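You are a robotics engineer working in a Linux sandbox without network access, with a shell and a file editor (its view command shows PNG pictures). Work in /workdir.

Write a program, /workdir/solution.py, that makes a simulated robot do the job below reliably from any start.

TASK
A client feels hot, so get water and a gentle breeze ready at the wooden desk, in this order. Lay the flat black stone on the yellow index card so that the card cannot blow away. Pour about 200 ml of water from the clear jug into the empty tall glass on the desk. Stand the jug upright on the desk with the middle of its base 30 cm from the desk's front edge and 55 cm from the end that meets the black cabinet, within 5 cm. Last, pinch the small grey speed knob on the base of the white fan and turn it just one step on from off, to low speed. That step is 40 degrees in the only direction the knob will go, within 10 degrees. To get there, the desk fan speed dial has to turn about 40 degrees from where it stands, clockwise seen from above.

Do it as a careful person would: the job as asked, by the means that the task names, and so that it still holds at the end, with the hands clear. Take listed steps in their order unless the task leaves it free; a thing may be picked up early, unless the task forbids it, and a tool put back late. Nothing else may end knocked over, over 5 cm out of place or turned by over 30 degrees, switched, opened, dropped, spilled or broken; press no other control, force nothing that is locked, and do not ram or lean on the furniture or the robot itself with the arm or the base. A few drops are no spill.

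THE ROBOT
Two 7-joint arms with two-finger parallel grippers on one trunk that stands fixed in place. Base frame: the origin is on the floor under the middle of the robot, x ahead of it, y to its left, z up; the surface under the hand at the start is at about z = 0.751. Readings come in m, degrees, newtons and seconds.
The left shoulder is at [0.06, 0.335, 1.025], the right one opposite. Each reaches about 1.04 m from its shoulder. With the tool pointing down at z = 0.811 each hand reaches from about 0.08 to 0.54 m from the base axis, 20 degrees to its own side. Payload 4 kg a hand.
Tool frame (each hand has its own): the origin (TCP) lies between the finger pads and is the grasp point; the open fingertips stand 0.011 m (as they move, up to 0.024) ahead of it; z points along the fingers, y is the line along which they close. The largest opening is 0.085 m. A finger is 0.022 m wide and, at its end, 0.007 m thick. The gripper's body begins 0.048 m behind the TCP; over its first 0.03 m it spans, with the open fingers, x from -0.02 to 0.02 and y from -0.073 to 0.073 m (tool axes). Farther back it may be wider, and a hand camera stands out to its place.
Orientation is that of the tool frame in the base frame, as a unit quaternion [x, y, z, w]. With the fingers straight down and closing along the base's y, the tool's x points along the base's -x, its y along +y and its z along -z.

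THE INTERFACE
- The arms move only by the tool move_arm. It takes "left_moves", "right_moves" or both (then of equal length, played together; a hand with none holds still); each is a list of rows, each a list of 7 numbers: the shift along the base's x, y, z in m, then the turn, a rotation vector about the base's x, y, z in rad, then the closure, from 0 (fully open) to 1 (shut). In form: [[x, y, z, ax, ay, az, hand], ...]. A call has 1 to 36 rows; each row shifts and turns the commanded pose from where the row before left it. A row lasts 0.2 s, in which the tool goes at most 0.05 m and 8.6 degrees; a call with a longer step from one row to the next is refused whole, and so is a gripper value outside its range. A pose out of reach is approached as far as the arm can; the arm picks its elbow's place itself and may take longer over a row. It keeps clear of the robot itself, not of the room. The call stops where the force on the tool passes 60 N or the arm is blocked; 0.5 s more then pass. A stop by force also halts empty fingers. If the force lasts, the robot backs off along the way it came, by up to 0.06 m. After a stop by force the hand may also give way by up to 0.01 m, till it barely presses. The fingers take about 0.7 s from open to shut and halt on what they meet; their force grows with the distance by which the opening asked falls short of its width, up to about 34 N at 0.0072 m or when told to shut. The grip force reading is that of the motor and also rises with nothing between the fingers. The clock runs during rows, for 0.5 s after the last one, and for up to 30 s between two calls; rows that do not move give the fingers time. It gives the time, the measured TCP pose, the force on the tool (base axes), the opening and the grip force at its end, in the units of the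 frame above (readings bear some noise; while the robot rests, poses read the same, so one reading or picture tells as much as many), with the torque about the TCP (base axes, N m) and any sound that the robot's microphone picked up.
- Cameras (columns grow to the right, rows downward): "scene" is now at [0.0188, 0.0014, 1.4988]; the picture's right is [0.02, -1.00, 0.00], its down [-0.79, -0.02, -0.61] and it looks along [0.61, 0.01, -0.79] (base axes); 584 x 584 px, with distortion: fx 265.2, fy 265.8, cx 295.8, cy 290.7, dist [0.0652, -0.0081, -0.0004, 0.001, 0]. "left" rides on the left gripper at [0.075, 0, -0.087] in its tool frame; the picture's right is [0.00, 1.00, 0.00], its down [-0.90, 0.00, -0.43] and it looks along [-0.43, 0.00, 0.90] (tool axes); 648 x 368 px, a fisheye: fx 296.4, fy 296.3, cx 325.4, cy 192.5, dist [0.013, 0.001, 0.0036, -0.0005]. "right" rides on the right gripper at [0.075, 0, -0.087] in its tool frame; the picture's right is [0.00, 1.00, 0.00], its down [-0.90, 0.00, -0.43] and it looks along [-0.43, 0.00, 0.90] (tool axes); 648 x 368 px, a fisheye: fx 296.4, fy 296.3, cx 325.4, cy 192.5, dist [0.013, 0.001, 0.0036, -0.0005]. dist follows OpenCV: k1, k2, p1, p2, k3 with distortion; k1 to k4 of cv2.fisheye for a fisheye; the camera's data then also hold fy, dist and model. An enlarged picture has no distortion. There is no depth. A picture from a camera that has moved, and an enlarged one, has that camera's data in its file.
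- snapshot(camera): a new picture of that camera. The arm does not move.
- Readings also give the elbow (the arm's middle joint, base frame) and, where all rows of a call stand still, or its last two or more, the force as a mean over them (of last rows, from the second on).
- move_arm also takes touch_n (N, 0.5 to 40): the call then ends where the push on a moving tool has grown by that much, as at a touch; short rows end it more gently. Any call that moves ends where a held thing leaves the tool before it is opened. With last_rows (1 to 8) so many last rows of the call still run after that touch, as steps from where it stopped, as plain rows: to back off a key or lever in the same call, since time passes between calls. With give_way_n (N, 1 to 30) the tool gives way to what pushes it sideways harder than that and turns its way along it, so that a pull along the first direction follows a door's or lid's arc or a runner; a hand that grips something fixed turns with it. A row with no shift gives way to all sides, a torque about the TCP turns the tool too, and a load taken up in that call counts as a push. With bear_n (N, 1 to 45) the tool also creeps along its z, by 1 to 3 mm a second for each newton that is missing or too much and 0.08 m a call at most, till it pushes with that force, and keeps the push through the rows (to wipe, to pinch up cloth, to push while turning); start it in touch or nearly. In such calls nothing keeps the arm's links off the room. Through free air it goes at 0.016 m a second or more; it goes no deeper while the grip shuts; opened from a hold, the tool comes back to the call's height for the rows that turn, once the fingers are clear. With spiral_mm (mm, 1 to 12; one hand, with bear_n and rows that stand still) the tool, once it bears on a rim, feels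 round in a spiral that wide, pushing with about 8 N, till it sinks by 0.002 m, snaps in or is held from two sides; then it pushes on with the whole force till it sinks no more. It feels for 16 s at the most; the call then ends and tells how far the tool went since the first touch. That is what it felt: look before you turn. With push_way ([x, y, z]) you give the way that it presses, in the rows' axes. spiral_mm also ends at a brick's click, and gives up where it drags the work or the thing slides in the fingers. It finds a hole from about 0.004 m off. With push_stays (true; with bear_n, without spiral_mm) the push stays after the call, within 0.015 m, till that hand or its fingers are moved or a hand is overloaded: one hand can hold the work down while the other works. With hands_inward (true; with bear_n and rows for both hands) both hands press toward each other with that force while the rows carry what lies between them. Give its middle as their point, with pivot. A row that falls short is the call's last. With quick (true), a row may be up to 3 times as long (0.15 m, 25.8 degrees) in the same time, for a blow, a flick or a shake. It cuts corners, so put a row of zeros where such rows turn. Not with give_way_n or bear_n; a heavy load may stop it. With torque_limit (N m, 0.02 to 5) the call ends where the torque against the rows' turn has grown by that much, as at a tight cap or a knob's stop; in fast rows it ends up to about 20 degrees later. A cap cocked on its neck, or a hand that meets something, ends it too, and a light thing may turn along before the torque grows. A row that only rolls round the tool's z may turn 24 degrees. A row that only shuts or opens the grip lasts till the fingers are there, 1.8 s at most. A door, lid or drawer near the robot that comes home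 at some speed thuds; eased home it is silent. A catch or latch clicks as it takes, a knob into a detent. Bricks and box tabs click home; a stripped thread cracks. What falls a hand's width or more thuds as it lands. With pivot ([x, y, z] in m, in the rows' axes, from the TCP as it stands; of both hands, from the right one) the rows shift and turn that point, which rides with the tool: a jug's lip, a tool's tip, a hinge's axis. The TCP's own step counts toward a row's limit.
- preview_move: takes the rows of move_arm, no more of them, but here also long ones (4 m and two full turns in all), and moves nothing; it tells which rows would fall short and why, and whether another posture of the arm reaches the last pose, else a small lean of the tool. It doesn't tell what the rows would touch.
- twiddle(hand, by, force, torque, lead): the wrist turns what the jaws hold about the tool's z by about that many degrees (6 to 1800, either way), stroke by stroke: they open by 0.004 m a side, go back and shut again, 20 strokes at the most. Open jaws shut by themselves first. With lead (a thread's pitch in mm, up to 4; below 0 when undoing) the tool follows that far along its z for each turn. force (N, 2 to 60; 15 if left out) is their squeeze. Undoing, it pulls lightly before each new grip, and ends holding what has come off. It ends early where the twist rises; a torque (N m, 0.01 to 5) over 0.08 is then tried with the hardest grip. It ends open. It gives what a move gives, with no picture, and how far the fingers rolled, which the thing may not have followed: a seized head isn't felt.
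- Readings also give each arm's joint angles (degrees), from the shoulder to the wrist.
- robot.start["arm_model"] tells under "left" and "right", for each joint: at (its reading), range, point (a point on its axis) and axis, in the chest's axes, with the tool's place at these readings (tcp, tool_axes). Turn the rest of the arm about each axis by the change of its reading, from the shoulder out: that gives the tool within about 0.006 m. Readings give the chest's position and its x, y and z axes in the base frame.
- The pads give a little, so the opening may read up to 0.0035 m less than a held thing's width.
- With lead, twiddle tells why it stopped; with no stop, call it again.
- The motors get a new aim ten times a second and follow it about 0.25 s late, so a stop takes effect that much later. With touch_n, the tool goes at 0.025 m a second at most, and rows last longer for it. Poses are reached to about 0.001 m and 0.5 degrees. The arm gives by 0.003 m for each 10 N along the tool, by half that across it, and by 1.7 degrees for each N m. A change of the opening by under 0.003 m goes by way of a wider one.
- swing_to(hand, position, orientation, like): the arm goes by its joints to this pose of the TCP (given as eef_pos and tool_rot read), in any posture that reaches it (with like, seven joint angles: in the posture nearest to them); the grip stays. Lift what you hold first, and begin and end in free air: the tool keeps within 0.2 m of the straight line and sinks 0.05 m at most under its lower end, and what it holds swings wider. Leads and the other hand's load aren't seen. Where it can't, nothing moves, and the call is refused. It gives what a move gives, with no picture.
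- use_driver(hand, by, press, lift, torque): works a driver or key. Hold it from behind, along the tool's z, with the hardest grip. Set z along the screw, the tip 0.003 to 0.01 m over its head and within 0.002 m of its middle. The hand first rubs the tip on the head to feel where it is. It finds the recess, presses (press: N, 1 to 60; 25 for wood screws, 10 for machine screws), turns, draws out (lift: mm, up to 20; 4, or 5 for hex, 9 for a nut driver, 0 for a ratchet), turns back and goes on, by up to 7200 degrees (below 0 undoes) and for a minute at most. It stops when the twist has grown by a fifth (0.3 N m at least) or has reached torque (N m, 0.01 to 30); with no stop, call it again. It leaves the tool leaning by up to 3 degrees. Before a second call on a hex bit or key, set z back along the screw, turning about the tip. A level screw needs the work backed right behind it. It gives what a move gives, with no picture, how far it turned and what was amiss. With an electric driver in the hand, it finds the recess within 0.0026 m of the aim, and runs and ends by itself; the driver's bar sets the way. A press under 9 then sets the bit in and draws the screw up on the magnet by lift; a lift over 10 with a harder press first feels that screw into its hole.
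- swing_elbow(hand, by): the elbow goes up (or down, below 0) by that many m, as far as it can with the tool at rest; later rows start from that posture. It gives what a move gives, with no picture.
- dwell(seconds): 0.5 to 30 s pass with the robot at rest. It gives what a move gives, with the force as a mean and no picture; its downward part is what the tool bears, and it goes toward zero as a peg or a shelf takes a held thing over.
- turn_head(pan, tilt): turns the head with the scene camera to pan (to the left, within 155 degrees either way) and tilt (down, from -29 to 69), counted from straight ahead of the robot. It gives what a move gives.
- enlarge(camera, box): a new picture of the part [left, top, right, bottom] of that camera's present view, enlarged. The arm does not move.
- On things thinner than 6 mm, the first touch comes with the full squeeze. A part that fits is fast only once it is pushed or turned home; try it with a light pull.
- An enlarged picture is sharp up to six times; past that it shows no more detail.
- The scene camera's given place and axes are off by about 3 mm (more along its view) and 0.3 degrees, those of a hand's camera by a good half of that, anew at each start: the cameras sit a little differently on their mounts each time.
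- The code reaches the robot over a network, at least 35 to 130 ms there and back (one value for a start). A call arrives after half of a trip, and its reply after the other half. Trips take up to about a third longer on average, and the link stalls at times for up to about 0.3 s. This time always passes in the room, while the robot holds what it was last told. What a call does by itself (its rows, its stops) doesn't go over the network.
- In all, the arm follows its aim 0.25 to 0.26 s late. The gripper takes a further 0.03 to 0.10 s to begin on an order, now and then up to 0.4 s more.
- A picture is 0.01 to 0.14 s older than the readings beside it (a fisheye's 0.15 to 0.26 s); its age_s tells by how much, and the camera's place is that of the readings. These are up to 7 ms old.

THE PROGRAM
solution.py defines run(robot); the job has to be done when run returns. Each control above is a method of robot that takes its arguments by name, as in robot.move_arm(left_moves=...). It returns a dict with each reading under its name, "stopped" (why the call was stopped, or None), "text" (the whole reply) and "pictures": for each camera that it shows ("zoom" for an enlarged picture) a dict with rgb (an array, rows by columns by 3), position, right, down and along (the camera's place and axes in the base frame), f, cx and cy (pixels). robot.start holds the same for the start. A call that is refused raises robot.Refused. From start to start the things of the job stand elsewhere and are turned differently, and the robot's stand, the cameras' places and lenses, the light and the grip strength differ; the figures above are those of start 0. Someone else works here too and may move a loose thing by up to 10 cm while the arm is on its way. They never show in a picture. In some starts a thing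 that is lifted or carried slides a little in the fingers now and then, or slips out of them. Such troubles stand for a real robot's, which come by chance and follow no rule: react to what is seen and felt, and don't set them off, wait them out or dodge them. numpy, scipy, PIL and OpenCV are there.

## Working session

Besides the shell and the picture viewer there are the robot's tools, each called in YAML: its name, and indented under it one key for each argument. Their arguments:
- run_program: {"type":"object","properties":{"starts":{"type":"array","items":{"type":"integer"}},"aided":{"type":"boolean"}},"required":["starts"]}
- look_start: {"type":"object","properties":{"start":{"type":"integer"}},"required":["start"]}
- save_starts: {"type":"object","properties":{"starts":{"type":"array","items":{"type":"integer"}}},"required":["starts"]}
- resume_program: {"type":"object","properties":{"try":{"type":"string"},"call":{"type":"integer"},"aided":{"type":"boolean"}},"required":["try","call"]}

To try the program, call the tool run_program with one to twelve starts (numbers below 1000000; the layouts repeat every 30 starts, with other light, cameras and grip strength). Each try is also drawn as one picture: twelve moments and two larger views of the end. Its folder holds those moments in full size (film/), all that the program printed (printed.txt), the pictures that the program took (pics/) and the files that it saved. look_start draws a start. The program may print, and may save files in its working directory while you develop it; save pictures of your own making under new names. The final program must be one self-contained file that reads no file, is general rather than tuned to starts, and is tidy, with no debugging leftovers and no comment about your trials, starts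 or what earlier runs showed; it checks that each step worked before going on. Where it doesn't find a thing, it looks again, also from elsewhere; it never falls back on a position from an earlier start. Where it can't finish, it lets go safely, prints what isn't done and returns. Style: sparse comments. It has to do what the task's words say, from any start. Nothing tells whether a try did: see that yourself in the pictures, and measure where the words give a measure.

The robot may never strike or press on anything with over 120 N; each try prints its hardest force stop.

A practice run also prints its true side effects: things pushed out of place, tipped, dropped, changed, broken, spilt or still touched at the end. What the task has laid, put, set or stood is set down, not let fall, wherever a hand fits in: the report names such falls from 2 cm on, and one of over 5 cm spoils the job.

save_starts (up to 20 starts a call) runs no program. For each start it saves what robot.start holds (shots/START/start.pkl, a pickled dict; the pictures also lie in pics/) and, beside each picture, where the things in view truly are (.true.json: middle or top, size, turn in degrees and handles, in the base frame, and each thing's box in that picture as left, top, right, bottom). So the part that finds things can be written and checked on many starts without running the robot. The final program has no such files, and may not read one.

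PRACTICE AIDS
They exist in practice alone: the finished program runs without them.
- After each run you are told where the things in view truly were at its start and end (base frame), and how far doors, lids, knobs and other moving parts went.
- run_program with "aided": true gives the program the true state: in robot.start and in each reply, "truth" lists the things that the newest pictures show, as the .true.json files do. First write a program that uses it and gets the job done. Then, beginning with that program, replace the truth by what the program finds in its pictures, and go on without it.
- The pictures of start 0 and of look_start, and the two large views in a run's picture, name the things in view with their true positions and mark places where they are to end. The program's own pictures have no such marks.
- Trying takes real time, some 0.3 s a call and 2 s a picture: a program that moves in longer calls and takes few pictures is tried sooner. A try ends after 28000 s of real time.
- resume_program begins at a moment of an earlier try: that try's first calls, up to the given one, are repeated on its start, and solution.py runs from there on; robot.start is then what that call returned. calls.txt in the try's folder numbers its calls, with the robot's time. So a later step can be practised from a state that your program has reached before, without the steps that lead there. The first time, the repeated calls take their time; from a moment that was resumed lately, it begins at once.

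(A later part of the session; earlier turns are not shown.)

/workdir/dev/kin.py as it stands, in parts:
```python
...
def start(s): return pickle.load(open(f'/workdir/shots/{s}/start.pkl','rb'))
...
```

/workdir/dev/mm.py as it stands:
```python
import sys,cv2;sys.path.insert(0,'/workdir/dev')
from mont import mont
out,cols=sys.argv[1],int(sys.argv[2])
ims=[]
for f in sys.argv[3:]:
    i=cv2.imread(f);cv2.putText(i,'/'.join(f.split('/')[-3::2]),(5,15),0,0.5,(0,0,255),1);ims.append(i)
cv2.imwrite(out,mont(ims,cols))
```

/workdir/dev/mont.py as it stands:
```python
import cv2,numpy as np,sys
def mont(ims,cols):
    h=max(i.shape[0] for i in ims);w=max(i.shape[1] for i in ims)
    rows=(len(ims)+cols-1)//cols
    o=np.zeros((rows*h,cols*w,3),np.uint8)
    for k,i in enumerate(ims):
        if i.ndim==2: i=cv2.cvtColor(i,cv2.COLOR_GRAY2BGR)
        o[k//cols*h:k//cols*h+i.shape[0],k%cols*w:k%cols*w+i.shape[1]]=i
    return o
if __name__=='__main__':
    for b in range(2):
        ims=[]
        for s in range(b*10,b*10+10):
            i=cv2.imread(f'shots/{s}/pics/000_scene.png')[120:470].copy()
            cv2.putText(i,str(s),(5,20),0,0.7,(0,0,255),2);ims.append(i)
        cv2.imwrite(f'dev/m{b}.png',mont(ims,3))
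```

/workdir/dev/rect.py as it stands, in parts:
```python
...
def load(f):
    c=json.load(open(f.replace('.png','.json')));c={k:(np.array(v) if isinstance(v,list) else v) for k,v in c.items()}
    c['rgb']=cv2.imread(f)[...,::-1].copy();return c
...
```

```bash
cd /workdir && cat runs/008_start11/solution.py 2>/dev/null | tail -70; cat runs/008_start11/printed.txt | cut -c1-330 | head -60; python dev/mm.py dev/a.png 2 runs/009_start33/pics/005_zoom.png runs/009_start46/pics/005_zoom.png runs/009_start33/pics/004_scene.png runs/008_start11/pics/037_zoom.png
```

```text
sys.path.insert(0,'/workdir/dev')
from lib0 import *
def run(robot):
    robot=Timed(robot)
    b=Bot(robot);h='left'
    G=np.array(tr(robot.start)['tall glass']['centre']);G[2]=0.909
    b.last=robot.move_arm(left_moves=[[0,0.01,0,0,0,0.13,0]]*24,right_moves=[[0,-0.0125,0,0,0,-0.13,0]]*24);b.cmd={k:b.pose(k) for k in b.cmd}
    show(b,h,'park',q=True);show(b,'right','park',q=True)
    b.last=robot.snapshot(camera='scene');b.sc=b.last['pictures']['scene']
    o,d,yaw=jugpose(b.last)
    R=aim(-16,45);p=o+0.0485*dirv(-106)+[0,0,0.21-0.016]
    b.grip[h]=0.62
    b.go(h,[0.65,0.12,1.1],R);show(b,h,'via',q=True)
    b.go(h,p+[0,0,0.06],R);show(b,h,'pre',q=True)
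    robot.snapshot(camera=h)
    b.go(h,p,R,v=0.01);show(b,h,'at',q=True)
    robot.snapshot(camera=h)
    setgrip(b,h,1.0);show(b,h,'shut')
    for dz in (0.012,0.03):
        b.go(h,p+[0,0,dz],R,v=0.004);show(b,h,'up')
    S=np.array([0.55,0.047,0.751]);Q=rz(55)
    b.go(h,p+[-0.15,-0.02,0.03],R,v=0.02);show(b,h,'carry',q=True)
    p2=S+Q@(p-o);R2=Q@R
    b.go(h,p2+[0,0,0.03],R2,v=0.02,w=4);show(b,h,'carry',q=True)
    zoom(b,S+[0,0,0.14],60)
    b.go(h,p2+[0,0,0.003],R2,v=0.004);show(b,h,'down')
    setgrip(b,h,0.62);show(b,h,'open')
    b.go(h,p2+[0,0,0.09],R2,v=0.02);show(b,h,'off',q=True)
    b.last=robot.snapshot(camera='scene')
    o,d,yaw=jugpose(b.last)
    t=np.array([-d[1],d[0],0])
    R=Rot.from_rotvec(t*np.radians(8)).as_matrix()@aim(yaw-90,20);p=o+0.1015*d+[0,0,0.13]-0.002*t
    b.grip[h]=0.55
    b.go(h,[0.5,0.25,1.12],R2);show(b,h,'via0',q=True);b.swing(h,p-0.1*R[:,2]+[0,0,0.13],R,like=[-55,50,-78,120,-14,2,70]);show(b,h,'via',q=True)
    b.go(h,p-0.1*R[:,2],R);show(b,h,'pre',q=True)
    robot.snapshot(camera=h)
    b.go(h,p,R,v=0.01);show(b,h,'at')
    setgrip(b,h,1.0);show(b,h,'shut')
    b.go(h,p+[0,0,0.06],R,v=0.006);show(b,h,'up')
    b.last=robot.dwell(seconds=6);show(b,h,'dwell')
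    lip=o-0.063*d+[0,0,0.21]
    s=dirv(-145);Q=rz(np.degrees(np.arctan2(s[1],s[0]))-yaw-180)
    ax=np.cross(UP,s)
    def at(tilt,back,up):
        T=Rot.from_rotvec(ax*np.radians(tilt)).as_matrix()@Q
        return G-back*s+[0,0,up]+T@(p-lip),T@R
    b.go(h,*at(20,0.06,0.09),v=0.015,w=3);show(b,h,'t20',q=True)
    b.go(h,*at(45,0.02,0.05),v=0.015,w=3);show(b,h,'t45',q=True)
    zoom(b,G+[0,0,0.02],70)
    b.last=robot.dwell(seconds=6);show(b,h,'dwell');W0=b.last['left_mean force'][2]
    for tilt in range(52,100,3):
        b.go(h,*at(tilt,0.012,0.035),v=0.01,w=1);show(b,h,f't{tilt}')
        if b.last['stopped']: break
        b.last=robot.dwell(seconds=3);show(b,h,'  dwell');W=b.last['left_mean force'][2]
        if W-W0>0.3:
            zoom(b,G+[0,0,0.0],60)
            b.last=robot.dwell(seconds=3);show(b,h,'  dwell');W=b.last['left_mean force'][2]
        if W-W0>1.75: break
    show(b,h,'end',q=True);print(tr(b.last)['tall glass'],tr(b.last)['water jug'])
    b.go(h,*at(45,0.02,0.05),v=0.015,w=3);show(b,h,'t45',q=True)
    b.last=robot.dwell(seconds=6);show(b,h,'dwell')
    b.go(h,*at(20,0.06,0.09),v=0.015,w=3);show(b,h,'t20',q=True)
    b.go(h,p+[0,0,0.06],R,v=0.015,w=3);show(b,h,'up')
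    for dz in (0.03,0.015,0.005):
        b.go(h,p+[0,0,dz],R,v=0.004);show(b,h,'down')
    setgrip(b,h,0.55);show(b,h,'open')
    b.go(h,p-0.1*R[:,2],R,v=0.02);show(b,h,'off')
    zoom(b,G-[0,0,0.08],45)
    for pan in (60,-60):
        robot.turn_head(pan=pan,tilt=30);robot.snapshot(camera='scene')
park None p [0.3541, 0.3686, 1.1935] F [-0.4, 0.8, 0.0] T [0.04, 0.01, -0.01] o 0.0849 0.0 q [5.3, -2.1, 12.3, 81.5, 0.6, 100.5, 8.2] el [0.0464, 0.336, 1.4452] | [0.968, 0.071, 0.856] -15.0 0 [[1.046, 0.05, 0.885]] []
park None p [0.3538, -0.4291, 1.175] F [0.4, -0.2, 0.0] T [0.01, 0.02, 0.0] o 0.0851 0.0 q [5.0, -0.9, 23.4, 83.7, 0.4, 97.2, 19.4] el [0.0573, -0.3371, 1.4428] | [0.968, 0.071, 0.856] -15.0 0 [[1.046, 0.05, 0.885]] []
via None p [0.6506, 0.1197, 1.0991] F [0.6, 0.2, 0.6] T [0.02, 0.02, -0.02] o 0.0322 0.1 q [22.3, 15.8, 1.2, 95.1, 8.2, 24.4, -11.4] el [0.17, 0.2931, 1.4272] | [0.968, 0.071, 0.856] -15.0 0 [[1.046, 0.05, 0.885]] []
pre None p [0.9329, 0.0289, 1.0047] F [0.0, 0.5, 1.0] T [0.03, 0.06, -0.02] o 0.0322 0.0 q [19.9, 69.6, 0.9, 10.8, 2.3, 54.5, -4.6] el [0.432, 0.2016, 1.1687] | [0.968, 0.071, 0.856] -15.0 0 [[1.046, 0.05, 0.885]] []
at None p [0.9332, 0.0285, 0.9479] F [0.7, -0.7, 2.8] T [0.1, 0.1, -0.03] o 0.0324 0.5 q [20.1, 68.1, 1.1, 24.8, 2.8, 42.1, -5.4] el [0.4282, 0.2, 1.1811] | [0.968, 0.071, 0.856] -15.0 0 [[1.046, 0.05, 0.885]] []
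shut None p [0.9349, 0.0344, 0.9484] F [1.96, 2.77, 3.36] T [0.35, 0.2, -0.17] o 0.0129 30.0 | [0.968, 0.071, 0.856] -14.0 0 [[1.046, 0.052, 0.885]] []
up None p [0.9337, 0.0342, 0.9486] F [3.2, 2.7, -4.0] T [0.39, -0.05, -0.31] o 0.0127 29.8 | [0.967, 0.071, 0.856] -15.0 0 [[1.045, 0.051, 0.885]] []
up None p [0.9317, 0.0339, 0.9489] F [4.8, 2.3, -4.3] T [0.43, -0.02, -0.26] o 0.0115 29.4 | [0.966, 0.07, 0.857] -15.0 0 [[1.044, 0.049, 0.886]] []
carry None p [0.7792, 0.0096, 0.9557] F [0.1, -1.2, -12.7] T [-0.38, 0.34, -0.03] o 0.0096 30.4 q [30.6, 44.8, 7.6, 72.2, 5.8, 20.6, -16.0] el [0.3175, 0.1833, 1.326] | [0.82, 0.039, 0.862] -16.0 5 [[0.895, 0.02, 0.897]] []
carry None p [0.5797, 0.0079, 0.9744] F [0.3, 0.5, -15.6] T [-0.59, -0.09, -0.05] o 0.0079 29.7 q [78.5, 52.2, 55.5, 72.9, 3.0, 60.6, -81.3] el [0.1346, 0.0032, 1.2769] | [0.589, 0.058, 0.876] 35.0 10 [[0.65, 0.105, 0.914]] []
down None p [0.5832, 0.004, 0.9627] F [3.5, -3.8, 11.5] T [-0.65, 0.45, 0.09] o 0.0076 30.3 | [0.592, 0.057, 0.866] 34.0 9 [[0.653, 0.102, 0.905]] []
open None p [0.5843, 0.0002, 0.9657] F [0.99, -1.82, -4.02] T [0.01, 0.03, -0.07] o 0.0331 1.6 | [0.604, 0.05, 0.856] 24.0 0 [[0.678, 0.083, 0.885]] []
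off None p [0.5795, 0.008, 1.0355] F [-0.1, -0.6, 0.0] T [-0.01, 0.02, 0.03] o 0.0325 0.1 q [77.8, 48.5, 56.1, 67.1, 5.2, 67.9, -78.0] el [0.1357, 0.0202, 1.3025] | [0.604, 0.049, 0.856] 23.0 0 [[0.678, 0.08, 0.885]] []
via0 None p [0.5, 0.2514, 1.1177] F [0.6, 0.0, 0.3] T [0.03, -0.01, -0.01] o 0.0384 0.0 q [102.5, 15.1, 80.2, 104.7, 30.4, 54.8, -78.1] el [0.0423, 0.2148, 1.428] | [0.604, 0.049, 0.856] 23.0 0 [[0.678, 0.08, 0.885]] []
via None p [0.6444, 0.1664, 1.0444] F [-0.2, -0.2, -0.5] T [-0.03, 0.01, 0.0] o 0.0384 0.1 q [-49.6, 64.4, -76.9, 91.6, -8.5, 33.1, 73.8] el [0.2974, 0.6257, 1.2111] | [0.604, 0.049, 0.856] 23.0 0 [[0.678, 0.08, 0.885]] []
pre None p [0.6437, 0.1672, 0.9156] F [0.2, -0.2, 0.8] T [0.03, 0.0, -0.01] o 0.0384 0.1 q [-48.8, 78.8, -72.3, 95.1, -2.7, 25.4, 83.0] el [0.3258, 0.6461, 1.1115] | [0.604, 0.049, 0.856] 23.0 0 [[0.678, 0.08, 0.885]] []
at None p [0.6768, 0.0776, 0.8791] F [-0.5, -1.0, 0.0] T [0.03, 0.01, 0.0] o 0.0384 0.0 | [0.604, 0.049, 0.856] 23.0 0 [[0.678, 0.08, 0.885]] []
shut None p [0.6769, 0.0776, 0.8799] F [0.19, -0.1, 0.02] T [-0.11, 0.21, 0.02] o 0.0149 29.7 | [0.604, 0.049, 0.856] 23.0 0 [[0.678, 0.08, 0.885]] []
up None p [0.6759, 0.0781, 0.9418] F [0.6, -0.2, -14.9] T [0.39, -1.14, -0.03] o 0.02 30.3 | [0.61, 0.054, 0.899] 22.0 14 [[0.677, 0.08, 0.946]] []
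dwell None p [0.676, 0.0782, 0.9417] F [-0.03, -0.02, -15.22] T [0.42, -1.15, -0.01] o 0.02 30.0 | [0.61, 0.054, 0.899] 22.0 14 [[0.677, 0.08, 0.946]] []
t20 None p [0.6302, -0.0405, 0.9815] F [-0.3, 0.2, -14.9] T [0.29, -0.62, 0.02] o 0.02 29.6 q [-19.3, 61.1, -67.7, 111.3, -10.0, -28.2, 77.6] el [0.4006, 0.462, 1.2336] | [0.587, -0.067, 0.918] 34.0 34 [[0.629, -0.039, 0.986]] []
t45 None p [0.5898, -0.0677, 1.0185] F [-0.4, -0.2, -14.9] T [0.21, -0.33, 0.0] o 0.0152 29.4 q [-6.3, 48.4, -58.6, 119.3, -12.2, -47.1, 86.0] el [0.3664, 0.3734, 1.3077] | [0.561, -0.088, 0.943] 38.0 46 [[0.588, -0.067, 1.021]] []
dwell None p [0.5898, -0.0678, 1.0186] F [-0.01, -0.05, -15.2] T [0.22, -0.3, 0.01] o 0.0152 29.9 | [0.561, -0.089, 0.944] 38.0 46 [[0.588, -0.067, 1.021]] []
t52 None p [0.5759, -0.0779, 1.0233] F [0.5, 0.7, -15.7] T [0.19, -0.17, 0.03] o 0.0149 29.6 | [0.554, -0.097, 0.944] 39.0 50 [[0.577, -0.078, 1.024]] []
  dwell None p [0.5762, -0.0775, 1.0232] F [-0.13, 0.04, -15.19] T [0.18, -0.22, 0.03] o 0.0149 30.6 | [0.554, -0.096, 0.944] 39.0 50 [[0.577, -0.078, 1.024]] []
t55 None p [0.5732, -0.0794, 1.0337] F [-0.6, -0.1, -15.6] T [0.15, -0.15, 0.0] o 0.0149 29.7 | [0.554, -0.096, 0.953] 40.0 53 [[0.574, -0.08, 1.035]] []
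  dwell None p [0.5728, -0.0796, 1.0338] F [0.2, 0.08, -15.26] T [0.17, -0.11, -0.01] o 0.0149 30.2 | [0.554, -0.097, 0.953] 40.0 53 [[0.574, -0.08, 1.035]] []
t58 None p [0.5682, -0.0826, 1.0416] F [0.2, 0.1, -15.1] T [0.12, -0.08, -0.05] o 0.0149 29.7 | [0.553, -0.097, 0.96] 40.0 56 [[0.569, -0.083, 1.043]] []
  dwell None p [0.5682, -0.0826, 1.0412] F [0.02, -0.1, -15.25] T [0.09, -0.05, 0.02] o 0.0149 30.4 | [0.553, -0.097, 0.96] 40.0 56 [[0.569, -0.083, 1.042]] []
t61 None p [0.5644, -0.0855, 1.0491] F [0.2, -0.1, -14.1] T [0.03, 0.0, -0.03] o 0.0149 29.9 | [0.552, -0.098, 0.966] 41.0 59 [[0.565, -0.086, 1.05]] []
  dwell None p [0.5643, -0.0851, 1.0492] F [-0.09, 0.08, -15.23] T [0.03, -0.01, 0.02] o 0.0149 30.2 | [0.552, -0.097, 0.966] 41.0 59 [[0.565, -0.086, 1.05]] []
t64 None p [0.5595, -0.0892, 1.0572] F [0.0, 0.0, -14.7] T [0.02, 0.04, 0.0] o 0.0149 30.2 | [0.551, -0.099, 0.974] 41.0 62 [[0.56, -0.09, 1.058]] []
  dwell None p [0.5593, -0.0893, 1.057] F [-0.06, 0.16, -15.22] T [-0.01, 0.06, -0.02] o 0.0149 29.7 | [0.551, -0.099, 0.974] 41.0 62 [[0.56, -0.09, 1.058]] []
t67 None p [0.5549, -0.0928, 1.064] F [0.3, -0.4, -15.6] T [-0.03, 0.13, 0.0] o 0.0149 29.9 | [0.549, -0.1, 0.98] 41.0 64 [[0.555, -0.093, 1.065]] []
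  dwell None p [0.5547, -0.0927, 1.0642] F [0.0, -0.08, -15.21] T [-0.03, 0.11, -0.05] o 0.0149 30.3 | [0.549, -0.1, 0.98] 41.0 64 [[0.555, -0.093, 1.065]] []
t70 None p [0.5492, -0.0965, 1.0717] F [1.0, 0.0, -14.0] T [-0.04, 0.17, -0.02] o 0.0149 30.1 | [0.547, -0.102, 0.987] 43.0 67 [[0.55, -0.097, 1.073]] []
  dwell None p [0.5492, -0.0966, 1.0717] F [0.03, 0.07, -14.83] T [-0.1, 0.17, 0.02] o 0.0149 29.7 | [0.547, -0.101, 0.987] 42.0 67 [[0.55, -0.097, 1.072]] []
  dwell None p [0.5492, -0.0966, 1.0718] F [-0.16, 0.08, -14.72] T [-0.05, 0.17, 0.0] o 0.0149 29.8 | [0.547, -0.101, 0.987] 42.0 67 [[0.55, -0.097, 1.073]] []
t73 None p [0.544, -0.1005, 1.0775] F [1.3, -0.2, -14.4] T [-0.12, 0.23, 0.0] o 0.0149 29.8 | [0.546, -0.103, 0.993] 44.0 70 [[0.544, -0.101, 1.079]] []
  dwell None p [0.5442, -0.1002, 1.0774] F [-0.05, 0.09, -14.14] T [-0.12, 0.19, 0.0] o 0.0149 30.2 | [0.546, -0.103, 0.993] 44.0 70 [[0.545, -0.101, 1.078]] []
  dwell None p [0.5441, -0.1002, 1.0775] F [0.11, -0.13, -13.95] T [-0.11, 0.21, -0.01] o 0.0149 29.7 | [0.546, -0.103, 0.993] 44.0 70 [[0.545, -0.101, 1.079]] []
t76 None p [0.5378, -0.1044, 1.0849] F [0.2, 0.0, -14.4] T [-0.15, 0.23, -0.01] o 0.0149 29.9 | [0.543, -0.105, 1.001] 45.0 73 [[0.538, -0.105, 1.086]] []
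  dwell None p [0.5379, -0.1043, 1.0851] F [0.02, -0.12, -13.24] T [-0.12, 0.27, 0.0] o 0.0149 29.8 | [0.543, -0.104, 1.001] 45.0 73 [[0.538, -0.105, 1.086]] []
  dwell None p [0.5379, -0.1043, 1.0852] F [-0.07, -0.04, -12.97] T [-0.15, 0.27, 0.0] o 0.0149 30.0 | [0.543, -0.104, 1.001] 45.0 73 [[0.538, -0.105, 1.086]] []
end None p [0.5379, -0.1043, 1.0852] F [-0.07, -0.04, -12.97] T [-0.15, 0.27, 0.0] o 0.0149 30.0 q [13.2, 36.6, -48.2, 123.0, -22.9, -62.7, 105.2] el [0.3026, 0.2799, 1.365] | [0.543, -0.104, 1.001] 45.0 73 [[0.538, -0.105, 1.086]] []
{'name': 'tall glass', 'centre': [0.431, -0.177, 0.83], 'size': [0.069, 0.068, 0.158], 'yaw': 12.0, 'tilt': 0, 'foot_top_z': [0.751, 0.909]} {'name': 'water jug', 'centre': [0.543, -0.104, 1.001], 'size': [0.175, 0.119, 0.21], 'yaw': 45.0, 'tilt': 73, 'foot_top_z': [0.885, 1.117], 'handles': [[0.538, -0.105, 1.086]]}
t45 None p [0.5896, -0.0674, 1.0181] F [0.2, 0.9, -12.0] T [0.26, -0.33, -0.03] o 0.0149 30.2 q [-6.4, 48.7, -58.7, 119.5, -11.9, -47.4, 86.0] el [0.369, 0.373, 1.3088] | [0.56, -0.092, 0.943] 39.0 43 [[0.59, -0.068, 1.019]] []
dwell None p [0.5897, -0.0674, 1.0182] F [-0.01, 0.05, -12.98] T [0.25, -0.31, 0.0] o 0.0149 30.2 | [0.56, -0.092, 0.943] 39.0 43 [[0.59, -0.068, 1.019]] []
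t20 None p [0.6314, -0.0392, 0.9795] F [-0.7, 0.0, -12.6] T [0.55, -0.71, -0.01] o 0.0159 29.8 q [-19.0, 60.7, -66.4, 111.5, -7.1, -28.9, 75.1] el [0.4014, 0.4568, 1.238] | [0.583, -0.078, 0.923] 39.0 23 [[0.633, -0.039, 0.98]] []
up None p [0.6776, 0.0784, 0.94] F [-0.1, 0.1, -13.0] T [0.4, -0.94, 0.03] o 0.0191 29.8 | [0.611, 0.05, 0.897] 25.0 12 [[0.679, 0.078, 0.94]] []
down None p [0.6769, 0.0789, 0.9107] F [0.6, 0.3, -12.4] T [0.44, -0.95, 0.01] o 0.0191 30.0 | [0.611, 0.05, 0.869] 25.0 12 [[0.679, 0.079, 0.911]] []
down None p [0.6789, 0.0808, 0.8988] F [2.9, 3.6, -3.3] T [0.11, -0.5, -0.08] o 0.0173 30.1 | [0.61, 0.048, 0.864] 27.0 7 [[0.681, 0.08, 0.9]] []
down None p [0.6791, 0.0805, 0.8898] F [2.4, 4.3, -1.3] T [-0.09, -0.56, -0.01] o 0.0154 29.7 | [0.609, 0.046, 0.86] 27.0 4 [[0.681, 0.08, 0.891]] []
open None p [0.6793, 0.0803, 0.8893] F [0.1, -0.13, -2.49] T [-0.01, 0.01, 0.02] o 0.0384 0.2 | [0.611, 0.049, 0.856] 22.0 0 [[0.685, 0.079, 0.885]] []
off None p [0.6445, 0.1665, 0.9144] F [0.2, 0.4, -0.9] T [0.0, 0.01, 0.0] o 0.0384 0.0 | [0.611, 0.049, 0.856] 22.0 0 [[0.685, 0.079, 0.885]] []
```

View /workdir/dev/a.png

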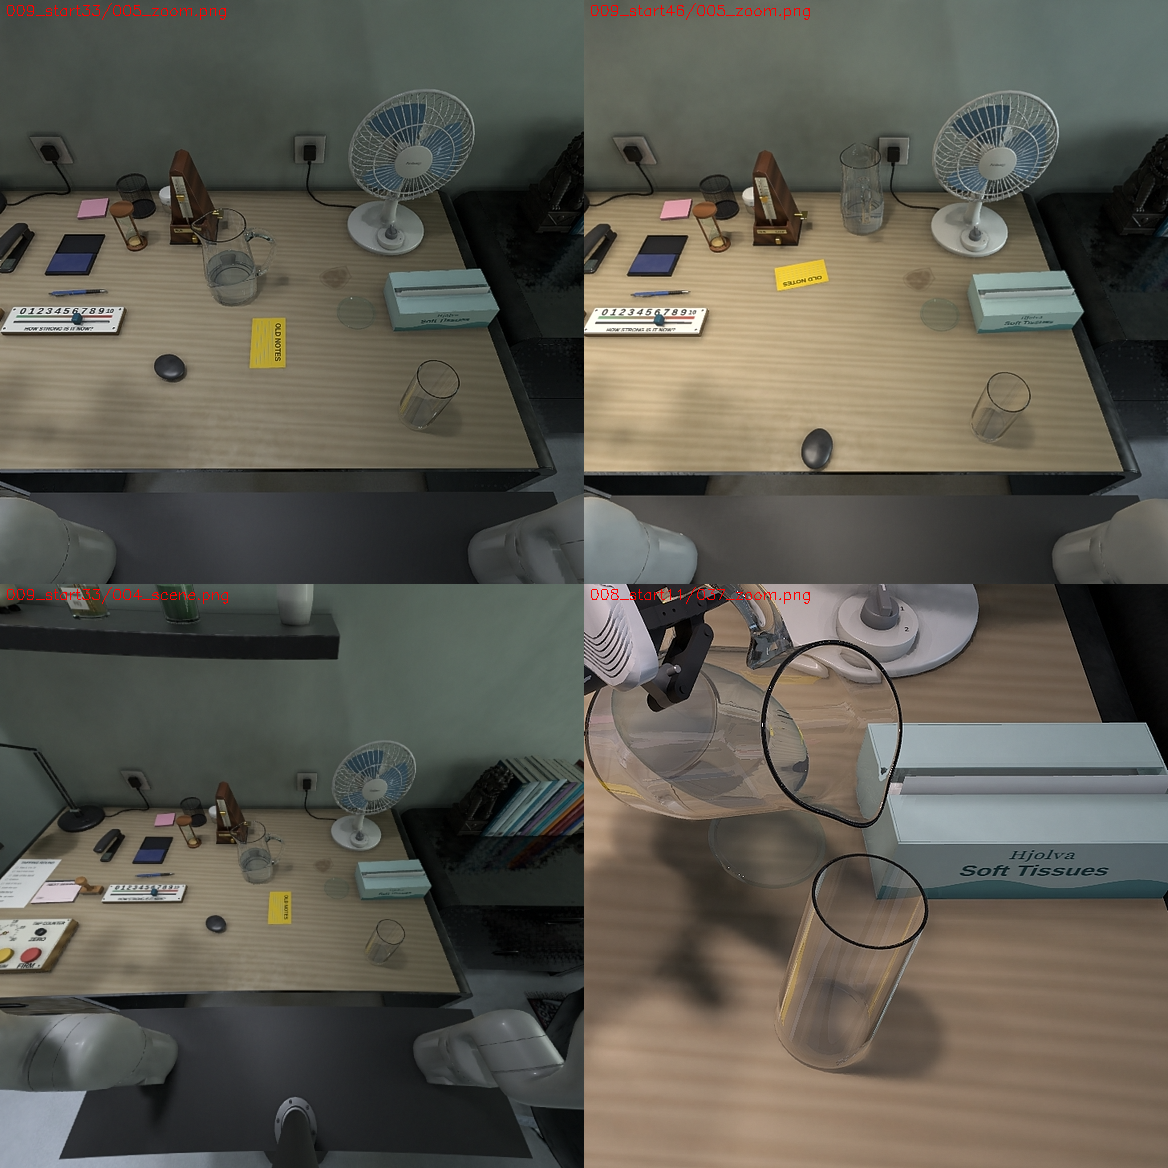

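```bash
cd /workdir && python dev/mm.py dev/b.png 3 runs/008_start11/pics/007_left.png runs/008_start11/pics/009_left.png runs/008_start11/pics/027_left.png runs/008_start11/pics/017_zoom.png runs/008_start11/pics/060_zoom.png runs/008_start11/pics/070_zoom.png runs/009_start32/pics/014_right.png runs/009_start32/pics/015_zoom.png runs/009_start32/pics/019_zoom.png; ls runs/009_start32/pics | grep png | tr '\n' ' '; cat runs/009_start32/printed.txt | cut -c1-420; python -c "
import pickle,numpy as np
s=pickle.load(open('shots/0/start.pkl','rb'));print(s['arm_model']);print([k for k in s]);print({k:v for k,v in s['pictures']['left'].items() if k!='rgb'})"
```

```text
000_left.png 000_right.png 000_scene.png 004_scene.png 005_zoom.png 006_zoom.png 007_zoom.png 008_zoom.png 009_zoom.png 010_zoom.png 011_zoom.png 014_right.png 015_zoom.png 018_right.png 019_zoom.png 022_right.png 028_right.png park None p [0.2989, 0.4998, 1.2106] F [-0.5, 0.3, 0.4] T [-0.02, -0.04, -0.01] o 0.0851 0.0 q [1.9, -3.2, 35.1, 78.9, 1.7, 103.7, 33.6] el [0.0421, 0.3394, 1.4446] | [0.764, -0.048, 0.856] -179.0 0 [[0.684, -0.049, 0.885]] []
park None p [0.2998, -0.4797, 1.2095] F [0.1, -1.0, -0.1] T [-0.02, 0.03, -0.02] o 0.0854 0.1 q [-14.6, -3.8, 16.0, 80.0, 1.1, 103.5, 30.4] el [0.0358, -0.3284, 1.4428] | [0.764, -0.048, 0.856] -179.0 0 [[0.684, -0.049, 0.885]] []
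dict_keys(['stopped', 'text', 'taken', 'truth', 'pictures'])
via None p [0.5004, -0.33, 1.1007] F [-0.8, -0.7, 0.0] T [0.01, 0.0, -0.02] o 0.0473 0.1 q [-2.8, -2.5, -2.4, 106.4, -0.4, 46.3, 0.9] el [0.0426, -0.3314, 1.4471] | [0.764, -0.048, 0.856] -179.0 0 [[0.684, -0.049, 0.885]] []
    (0.0, [0.815, -0.31, 0.798]) []
hover None p [0.7203, -0.3454, 0.8861] F [0.9, -1.3, 0.8] T [0.0, 0.09, 0.03] o 0.0473 0.2 q [-41.6, 51.1, -45.5, 105.7, -8.8, -10.2, 52.3] el [0.2996, -0.5505, 1.2927] | [0.764, -0.048, 0.856] -179.0 0 [[0.684, -0.049, 0.885]] []
    (0.0, [0.815, -0.31, 0.798]) []
near None p [0.7871, -0.3207, 0.8296] F [0.8, 0.3, 0.4] T [-0.03, 0.01, 0.0] o 0.0473 0.1 q [-31.9, 60.4, -40.1, 93.6, -8.5, -10.3, 52.4] el [0.3651, -0.5251, 1.2367] | [0.764, -0.048, 0.856] -179.0 0 [[0.684, -0.049, 0.885]] []
    (0.0, [0.815, -0.31, 0.798]) []
at None p [0.8084, -0.313, 0.811] F [-0.7, 0.0, -0.5] T [0.01, 0.02, -0.04] o 0.0473 0.1 q [-29.1, 63.5, -38.7, 89.1, -8.3, -9.8, 52.3] el [0.3842, -0.5179, 1.2146] | [0.764, -0.048, 0.856] -179.0 0 [[0.684, -0.049, 0.885]] []
    (0.0, [0.815, -0.31, 0.798]) []
shut None p [0.8089, -0.3123, 0.8113] F [0.19, 0.96, -0.07] T [0.04, 0.04, 0.04] o 0.0313 30.6 q [-29.1, 63.5, -38.7, 89.0, -8.3, -9.7, 52.3] el [0.3842, -0.5179, 1.2146] | [0.764, -0.048, 0.856] -179.0 0 [[0.684, -0.049, 0.885]] []
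    (1.0, [0.815, -0.31, 0.798]) []
turn 10 None p [0.8086, -0.3113, 0.8111] F [0.5, 2.8, -0.7] T [0.04, -0.02, 0.01] o 0.0313 30.8 q [-22.4, 60.5, -32.9, 92.6, -19.3, -19.4, 49.4] el [0.3961, -0.4745, 1.2331] | [0.764, -0.048, 0.856] -179.0 0 [[0.684, -0.049, 0.885]] []
    (10.7, [0.815, -0.31, 0.798]) []
turn 20 None p [0.8085, -0.3102, 0.8114] F [-0.1, 2.3, 0.1] T [0.23, 0.05, 0.03] o 0.0313 31.1 q [-13.8, 58.1, -26.1, 93.6, -31.8, -26.3, 46.4] el [0.4059, -0.4216, 1.2503] | [0.764, -0.048, 0.856] -179.0 0 [[0.684, -0.049, 0.885]] []
    (20.7, [0.815, -0.31, 0.798]) []
turn 30 None p [0.8086, -0.309, 0.8114] F [2.3, 0.9, -0.2] T [0.25, 0.0, 0.0] o 0.0313 31.0 q [-5.2, 57.1, -19.9, 92.2, -47.0, -31.3, 46.5] el [0.4121, -0.3659, 1.2571] | [0.764, -0.048, 0.856] -179.0 0 [[0.684, -0.049, 0.885]] []
    (30.8, [0.815, -0.31, 0.798]) []
turn 40 None p [0.8088, -0.3081, 0.8114] F [0.4, 0.7, -1.1] T [0.06, -0.02, -0.01] o 0.0313 30.9 q [1.1, 57.8, -17.1, 88.3, -63.6, -36.6, 51.2] el [0.4149, -0.3278, 1.2489] | [0.764, -0.048, 0.856] -179.0 0 [[0.684, -0.049, 0.885]] []
    (40.7, [0.815, -0.31, 0.798]) []
Traceback (most recent call last):
  File "solution.py", line 47, in run
    b.last=robot.snapshot(camera=h);k('turned')
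                                    ~^^^^^^^^^^
  File "solution.py", line 29, in k
    show(b,h,tag,q=True);t=tr(b.last).get('desk fan speed dial');print('   ',t and (t['now'],t['centre']),[l for l in b.last['text'].split('\n') if not l.startswith(('left','right','clock','chest','head'))])
    ~~~~^^^^^^^^^^^^^^^^
  File "/workdir/dev/lib0.py", line 54, in show
    print(tag,r['stopped'],'p',r[h+'_eef_pos'],'F',r.get(h+'_mean force',r[h+'_ft_force']),'T',r[h+'_ft_torque'],'o',r[h+'_opening'],r[h+'_gripper_force'],*(['q',r[h+'_joint angles'],'el',r[h+'_elbow']] if q else []),'|',j.get('centre'),j.get('yaw'),j.get('tilt'),j.get('handles'),[ (k,v) for k,v in r.items() if 'sound' in k or 'hear' in k])
                               ~^^^^^^^^^^^^^^
KeyError: 'right_eef_pos'
{'left': {'at': [-2.53, 8.93, -25.59, 84.1, 3.84, 87.84, 157.08], 'range': [[-175.0, 175.0], [-126.0, 126.0], [-175.0, 175.0], [2.0, 145.0], [-175.0, 175.0], [-117.0, 117.0], [-175.0, 175.0]], 'point': [[0.06, 0.33, -0.1284], [0.0598, 0.3354, 0.0], [0.0921, 0.3432, 0.2078], [0.1223, 0.3388, 0.4161], [0.3116, 0.2517, 0.4087], [0.409, 0.2103, 0.4047], [0.409, 0.2102, 0.2372]], 'axis': [[0.0, 0.0, -1.0], [-0.0441, 0.999, 0.0], [0.1551, 0.0068, 0.9879], [0.3864, 0.9199, -0.067], [0.9203, -0.3893, -0.0377], [0.3896, 0.921, 0.0], [-0.0001, 0.0, -1.0]], 'slides': [False, False, False, False, False, False, False], 'tcp': [0.409, 0.2102, 0.0952], 'tool_axes': [[-1.0, 0.0002, 0.0001], [0.0002, 1.0, 0.0], [-0.0001, 0.0, -1.0]]}, 'right': {'at': [-5.27, 14.97, -39.08, 74.14, 9.37, 93.99, 147.8], 'range': [[-175.0, 175.0], [-126.0, 126.0], [-175.0, 175.0], [2.0, 145.0], [-175.0, 175.0], [-117.0, 117.0], [-175.0, 175.0]], 'point': [[0.06, -0.33, -0.1284], [0.0595, -0.3354, 0.0], [0.113, -0.3467, 0.2032], [0.1637, -0.3464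, 0.4075], [0.3363, -0.2304, 0.4234], [0.4256, -0.174, 0.4309], [0.4257, -0.1736, 0.2635]], 'axis': [[0.0, 0.0, 1.0], [0.0918, 0.9958, 0.0], [-0.2572, 0.0237, -0.9661], [-0.5352, 0.8289, 0.1628], [-0.8443, -0.5312, -0.0711], [-0.5326, 0.8464, 0.0004], [-0.001, -0.0011, 1.0]], 'slides': [False, False, False, False, False, False, False], 'tcp': [0.4258, -0.1735, 0.1214], 'tool_axes': [[-1.0, 0.0003, -0.001], [0.0003, 1.0, 0.0011], [0.001, 0.0011, -1.0]]}}
['stopped', 'text', 'clock', 'left_eef_pos', 'left_tool_rot', 'left_ft_force', 'left_ft_torque', 'left_opening', 'left_gripper_force', 'left_joint angles', 'left_elbow', 'right_eef_pos', 'right_tool_rot', 'right_ft_force', 'right_ft_torque', 'right_opening', 'right_gripper_force', 'right_joint angles', 'right_elbow', 'chest position', 'chest axes', 'head pan, tilt', 'pictures', 'arm_model']
{'position': array([0.3335, 0.2096, 1.2076]), 'right': array([ 4.0e-04,  1.0e+00, -1.5e-03]), 'down': array([9.023e-01, 3.000e-04, 4.310e-01]), 'along': array([ 0.431 , -0.0015, -0.9023]), 'f': 296.4, 'cx': 325.4, 'cy': 192.5, 'fy': 296.3, 'dist': array([ 0.013 ,  0.001 ,  0.0036, -0.0005]), 'model': 'fisheye', 'age_s': 0.246}
```

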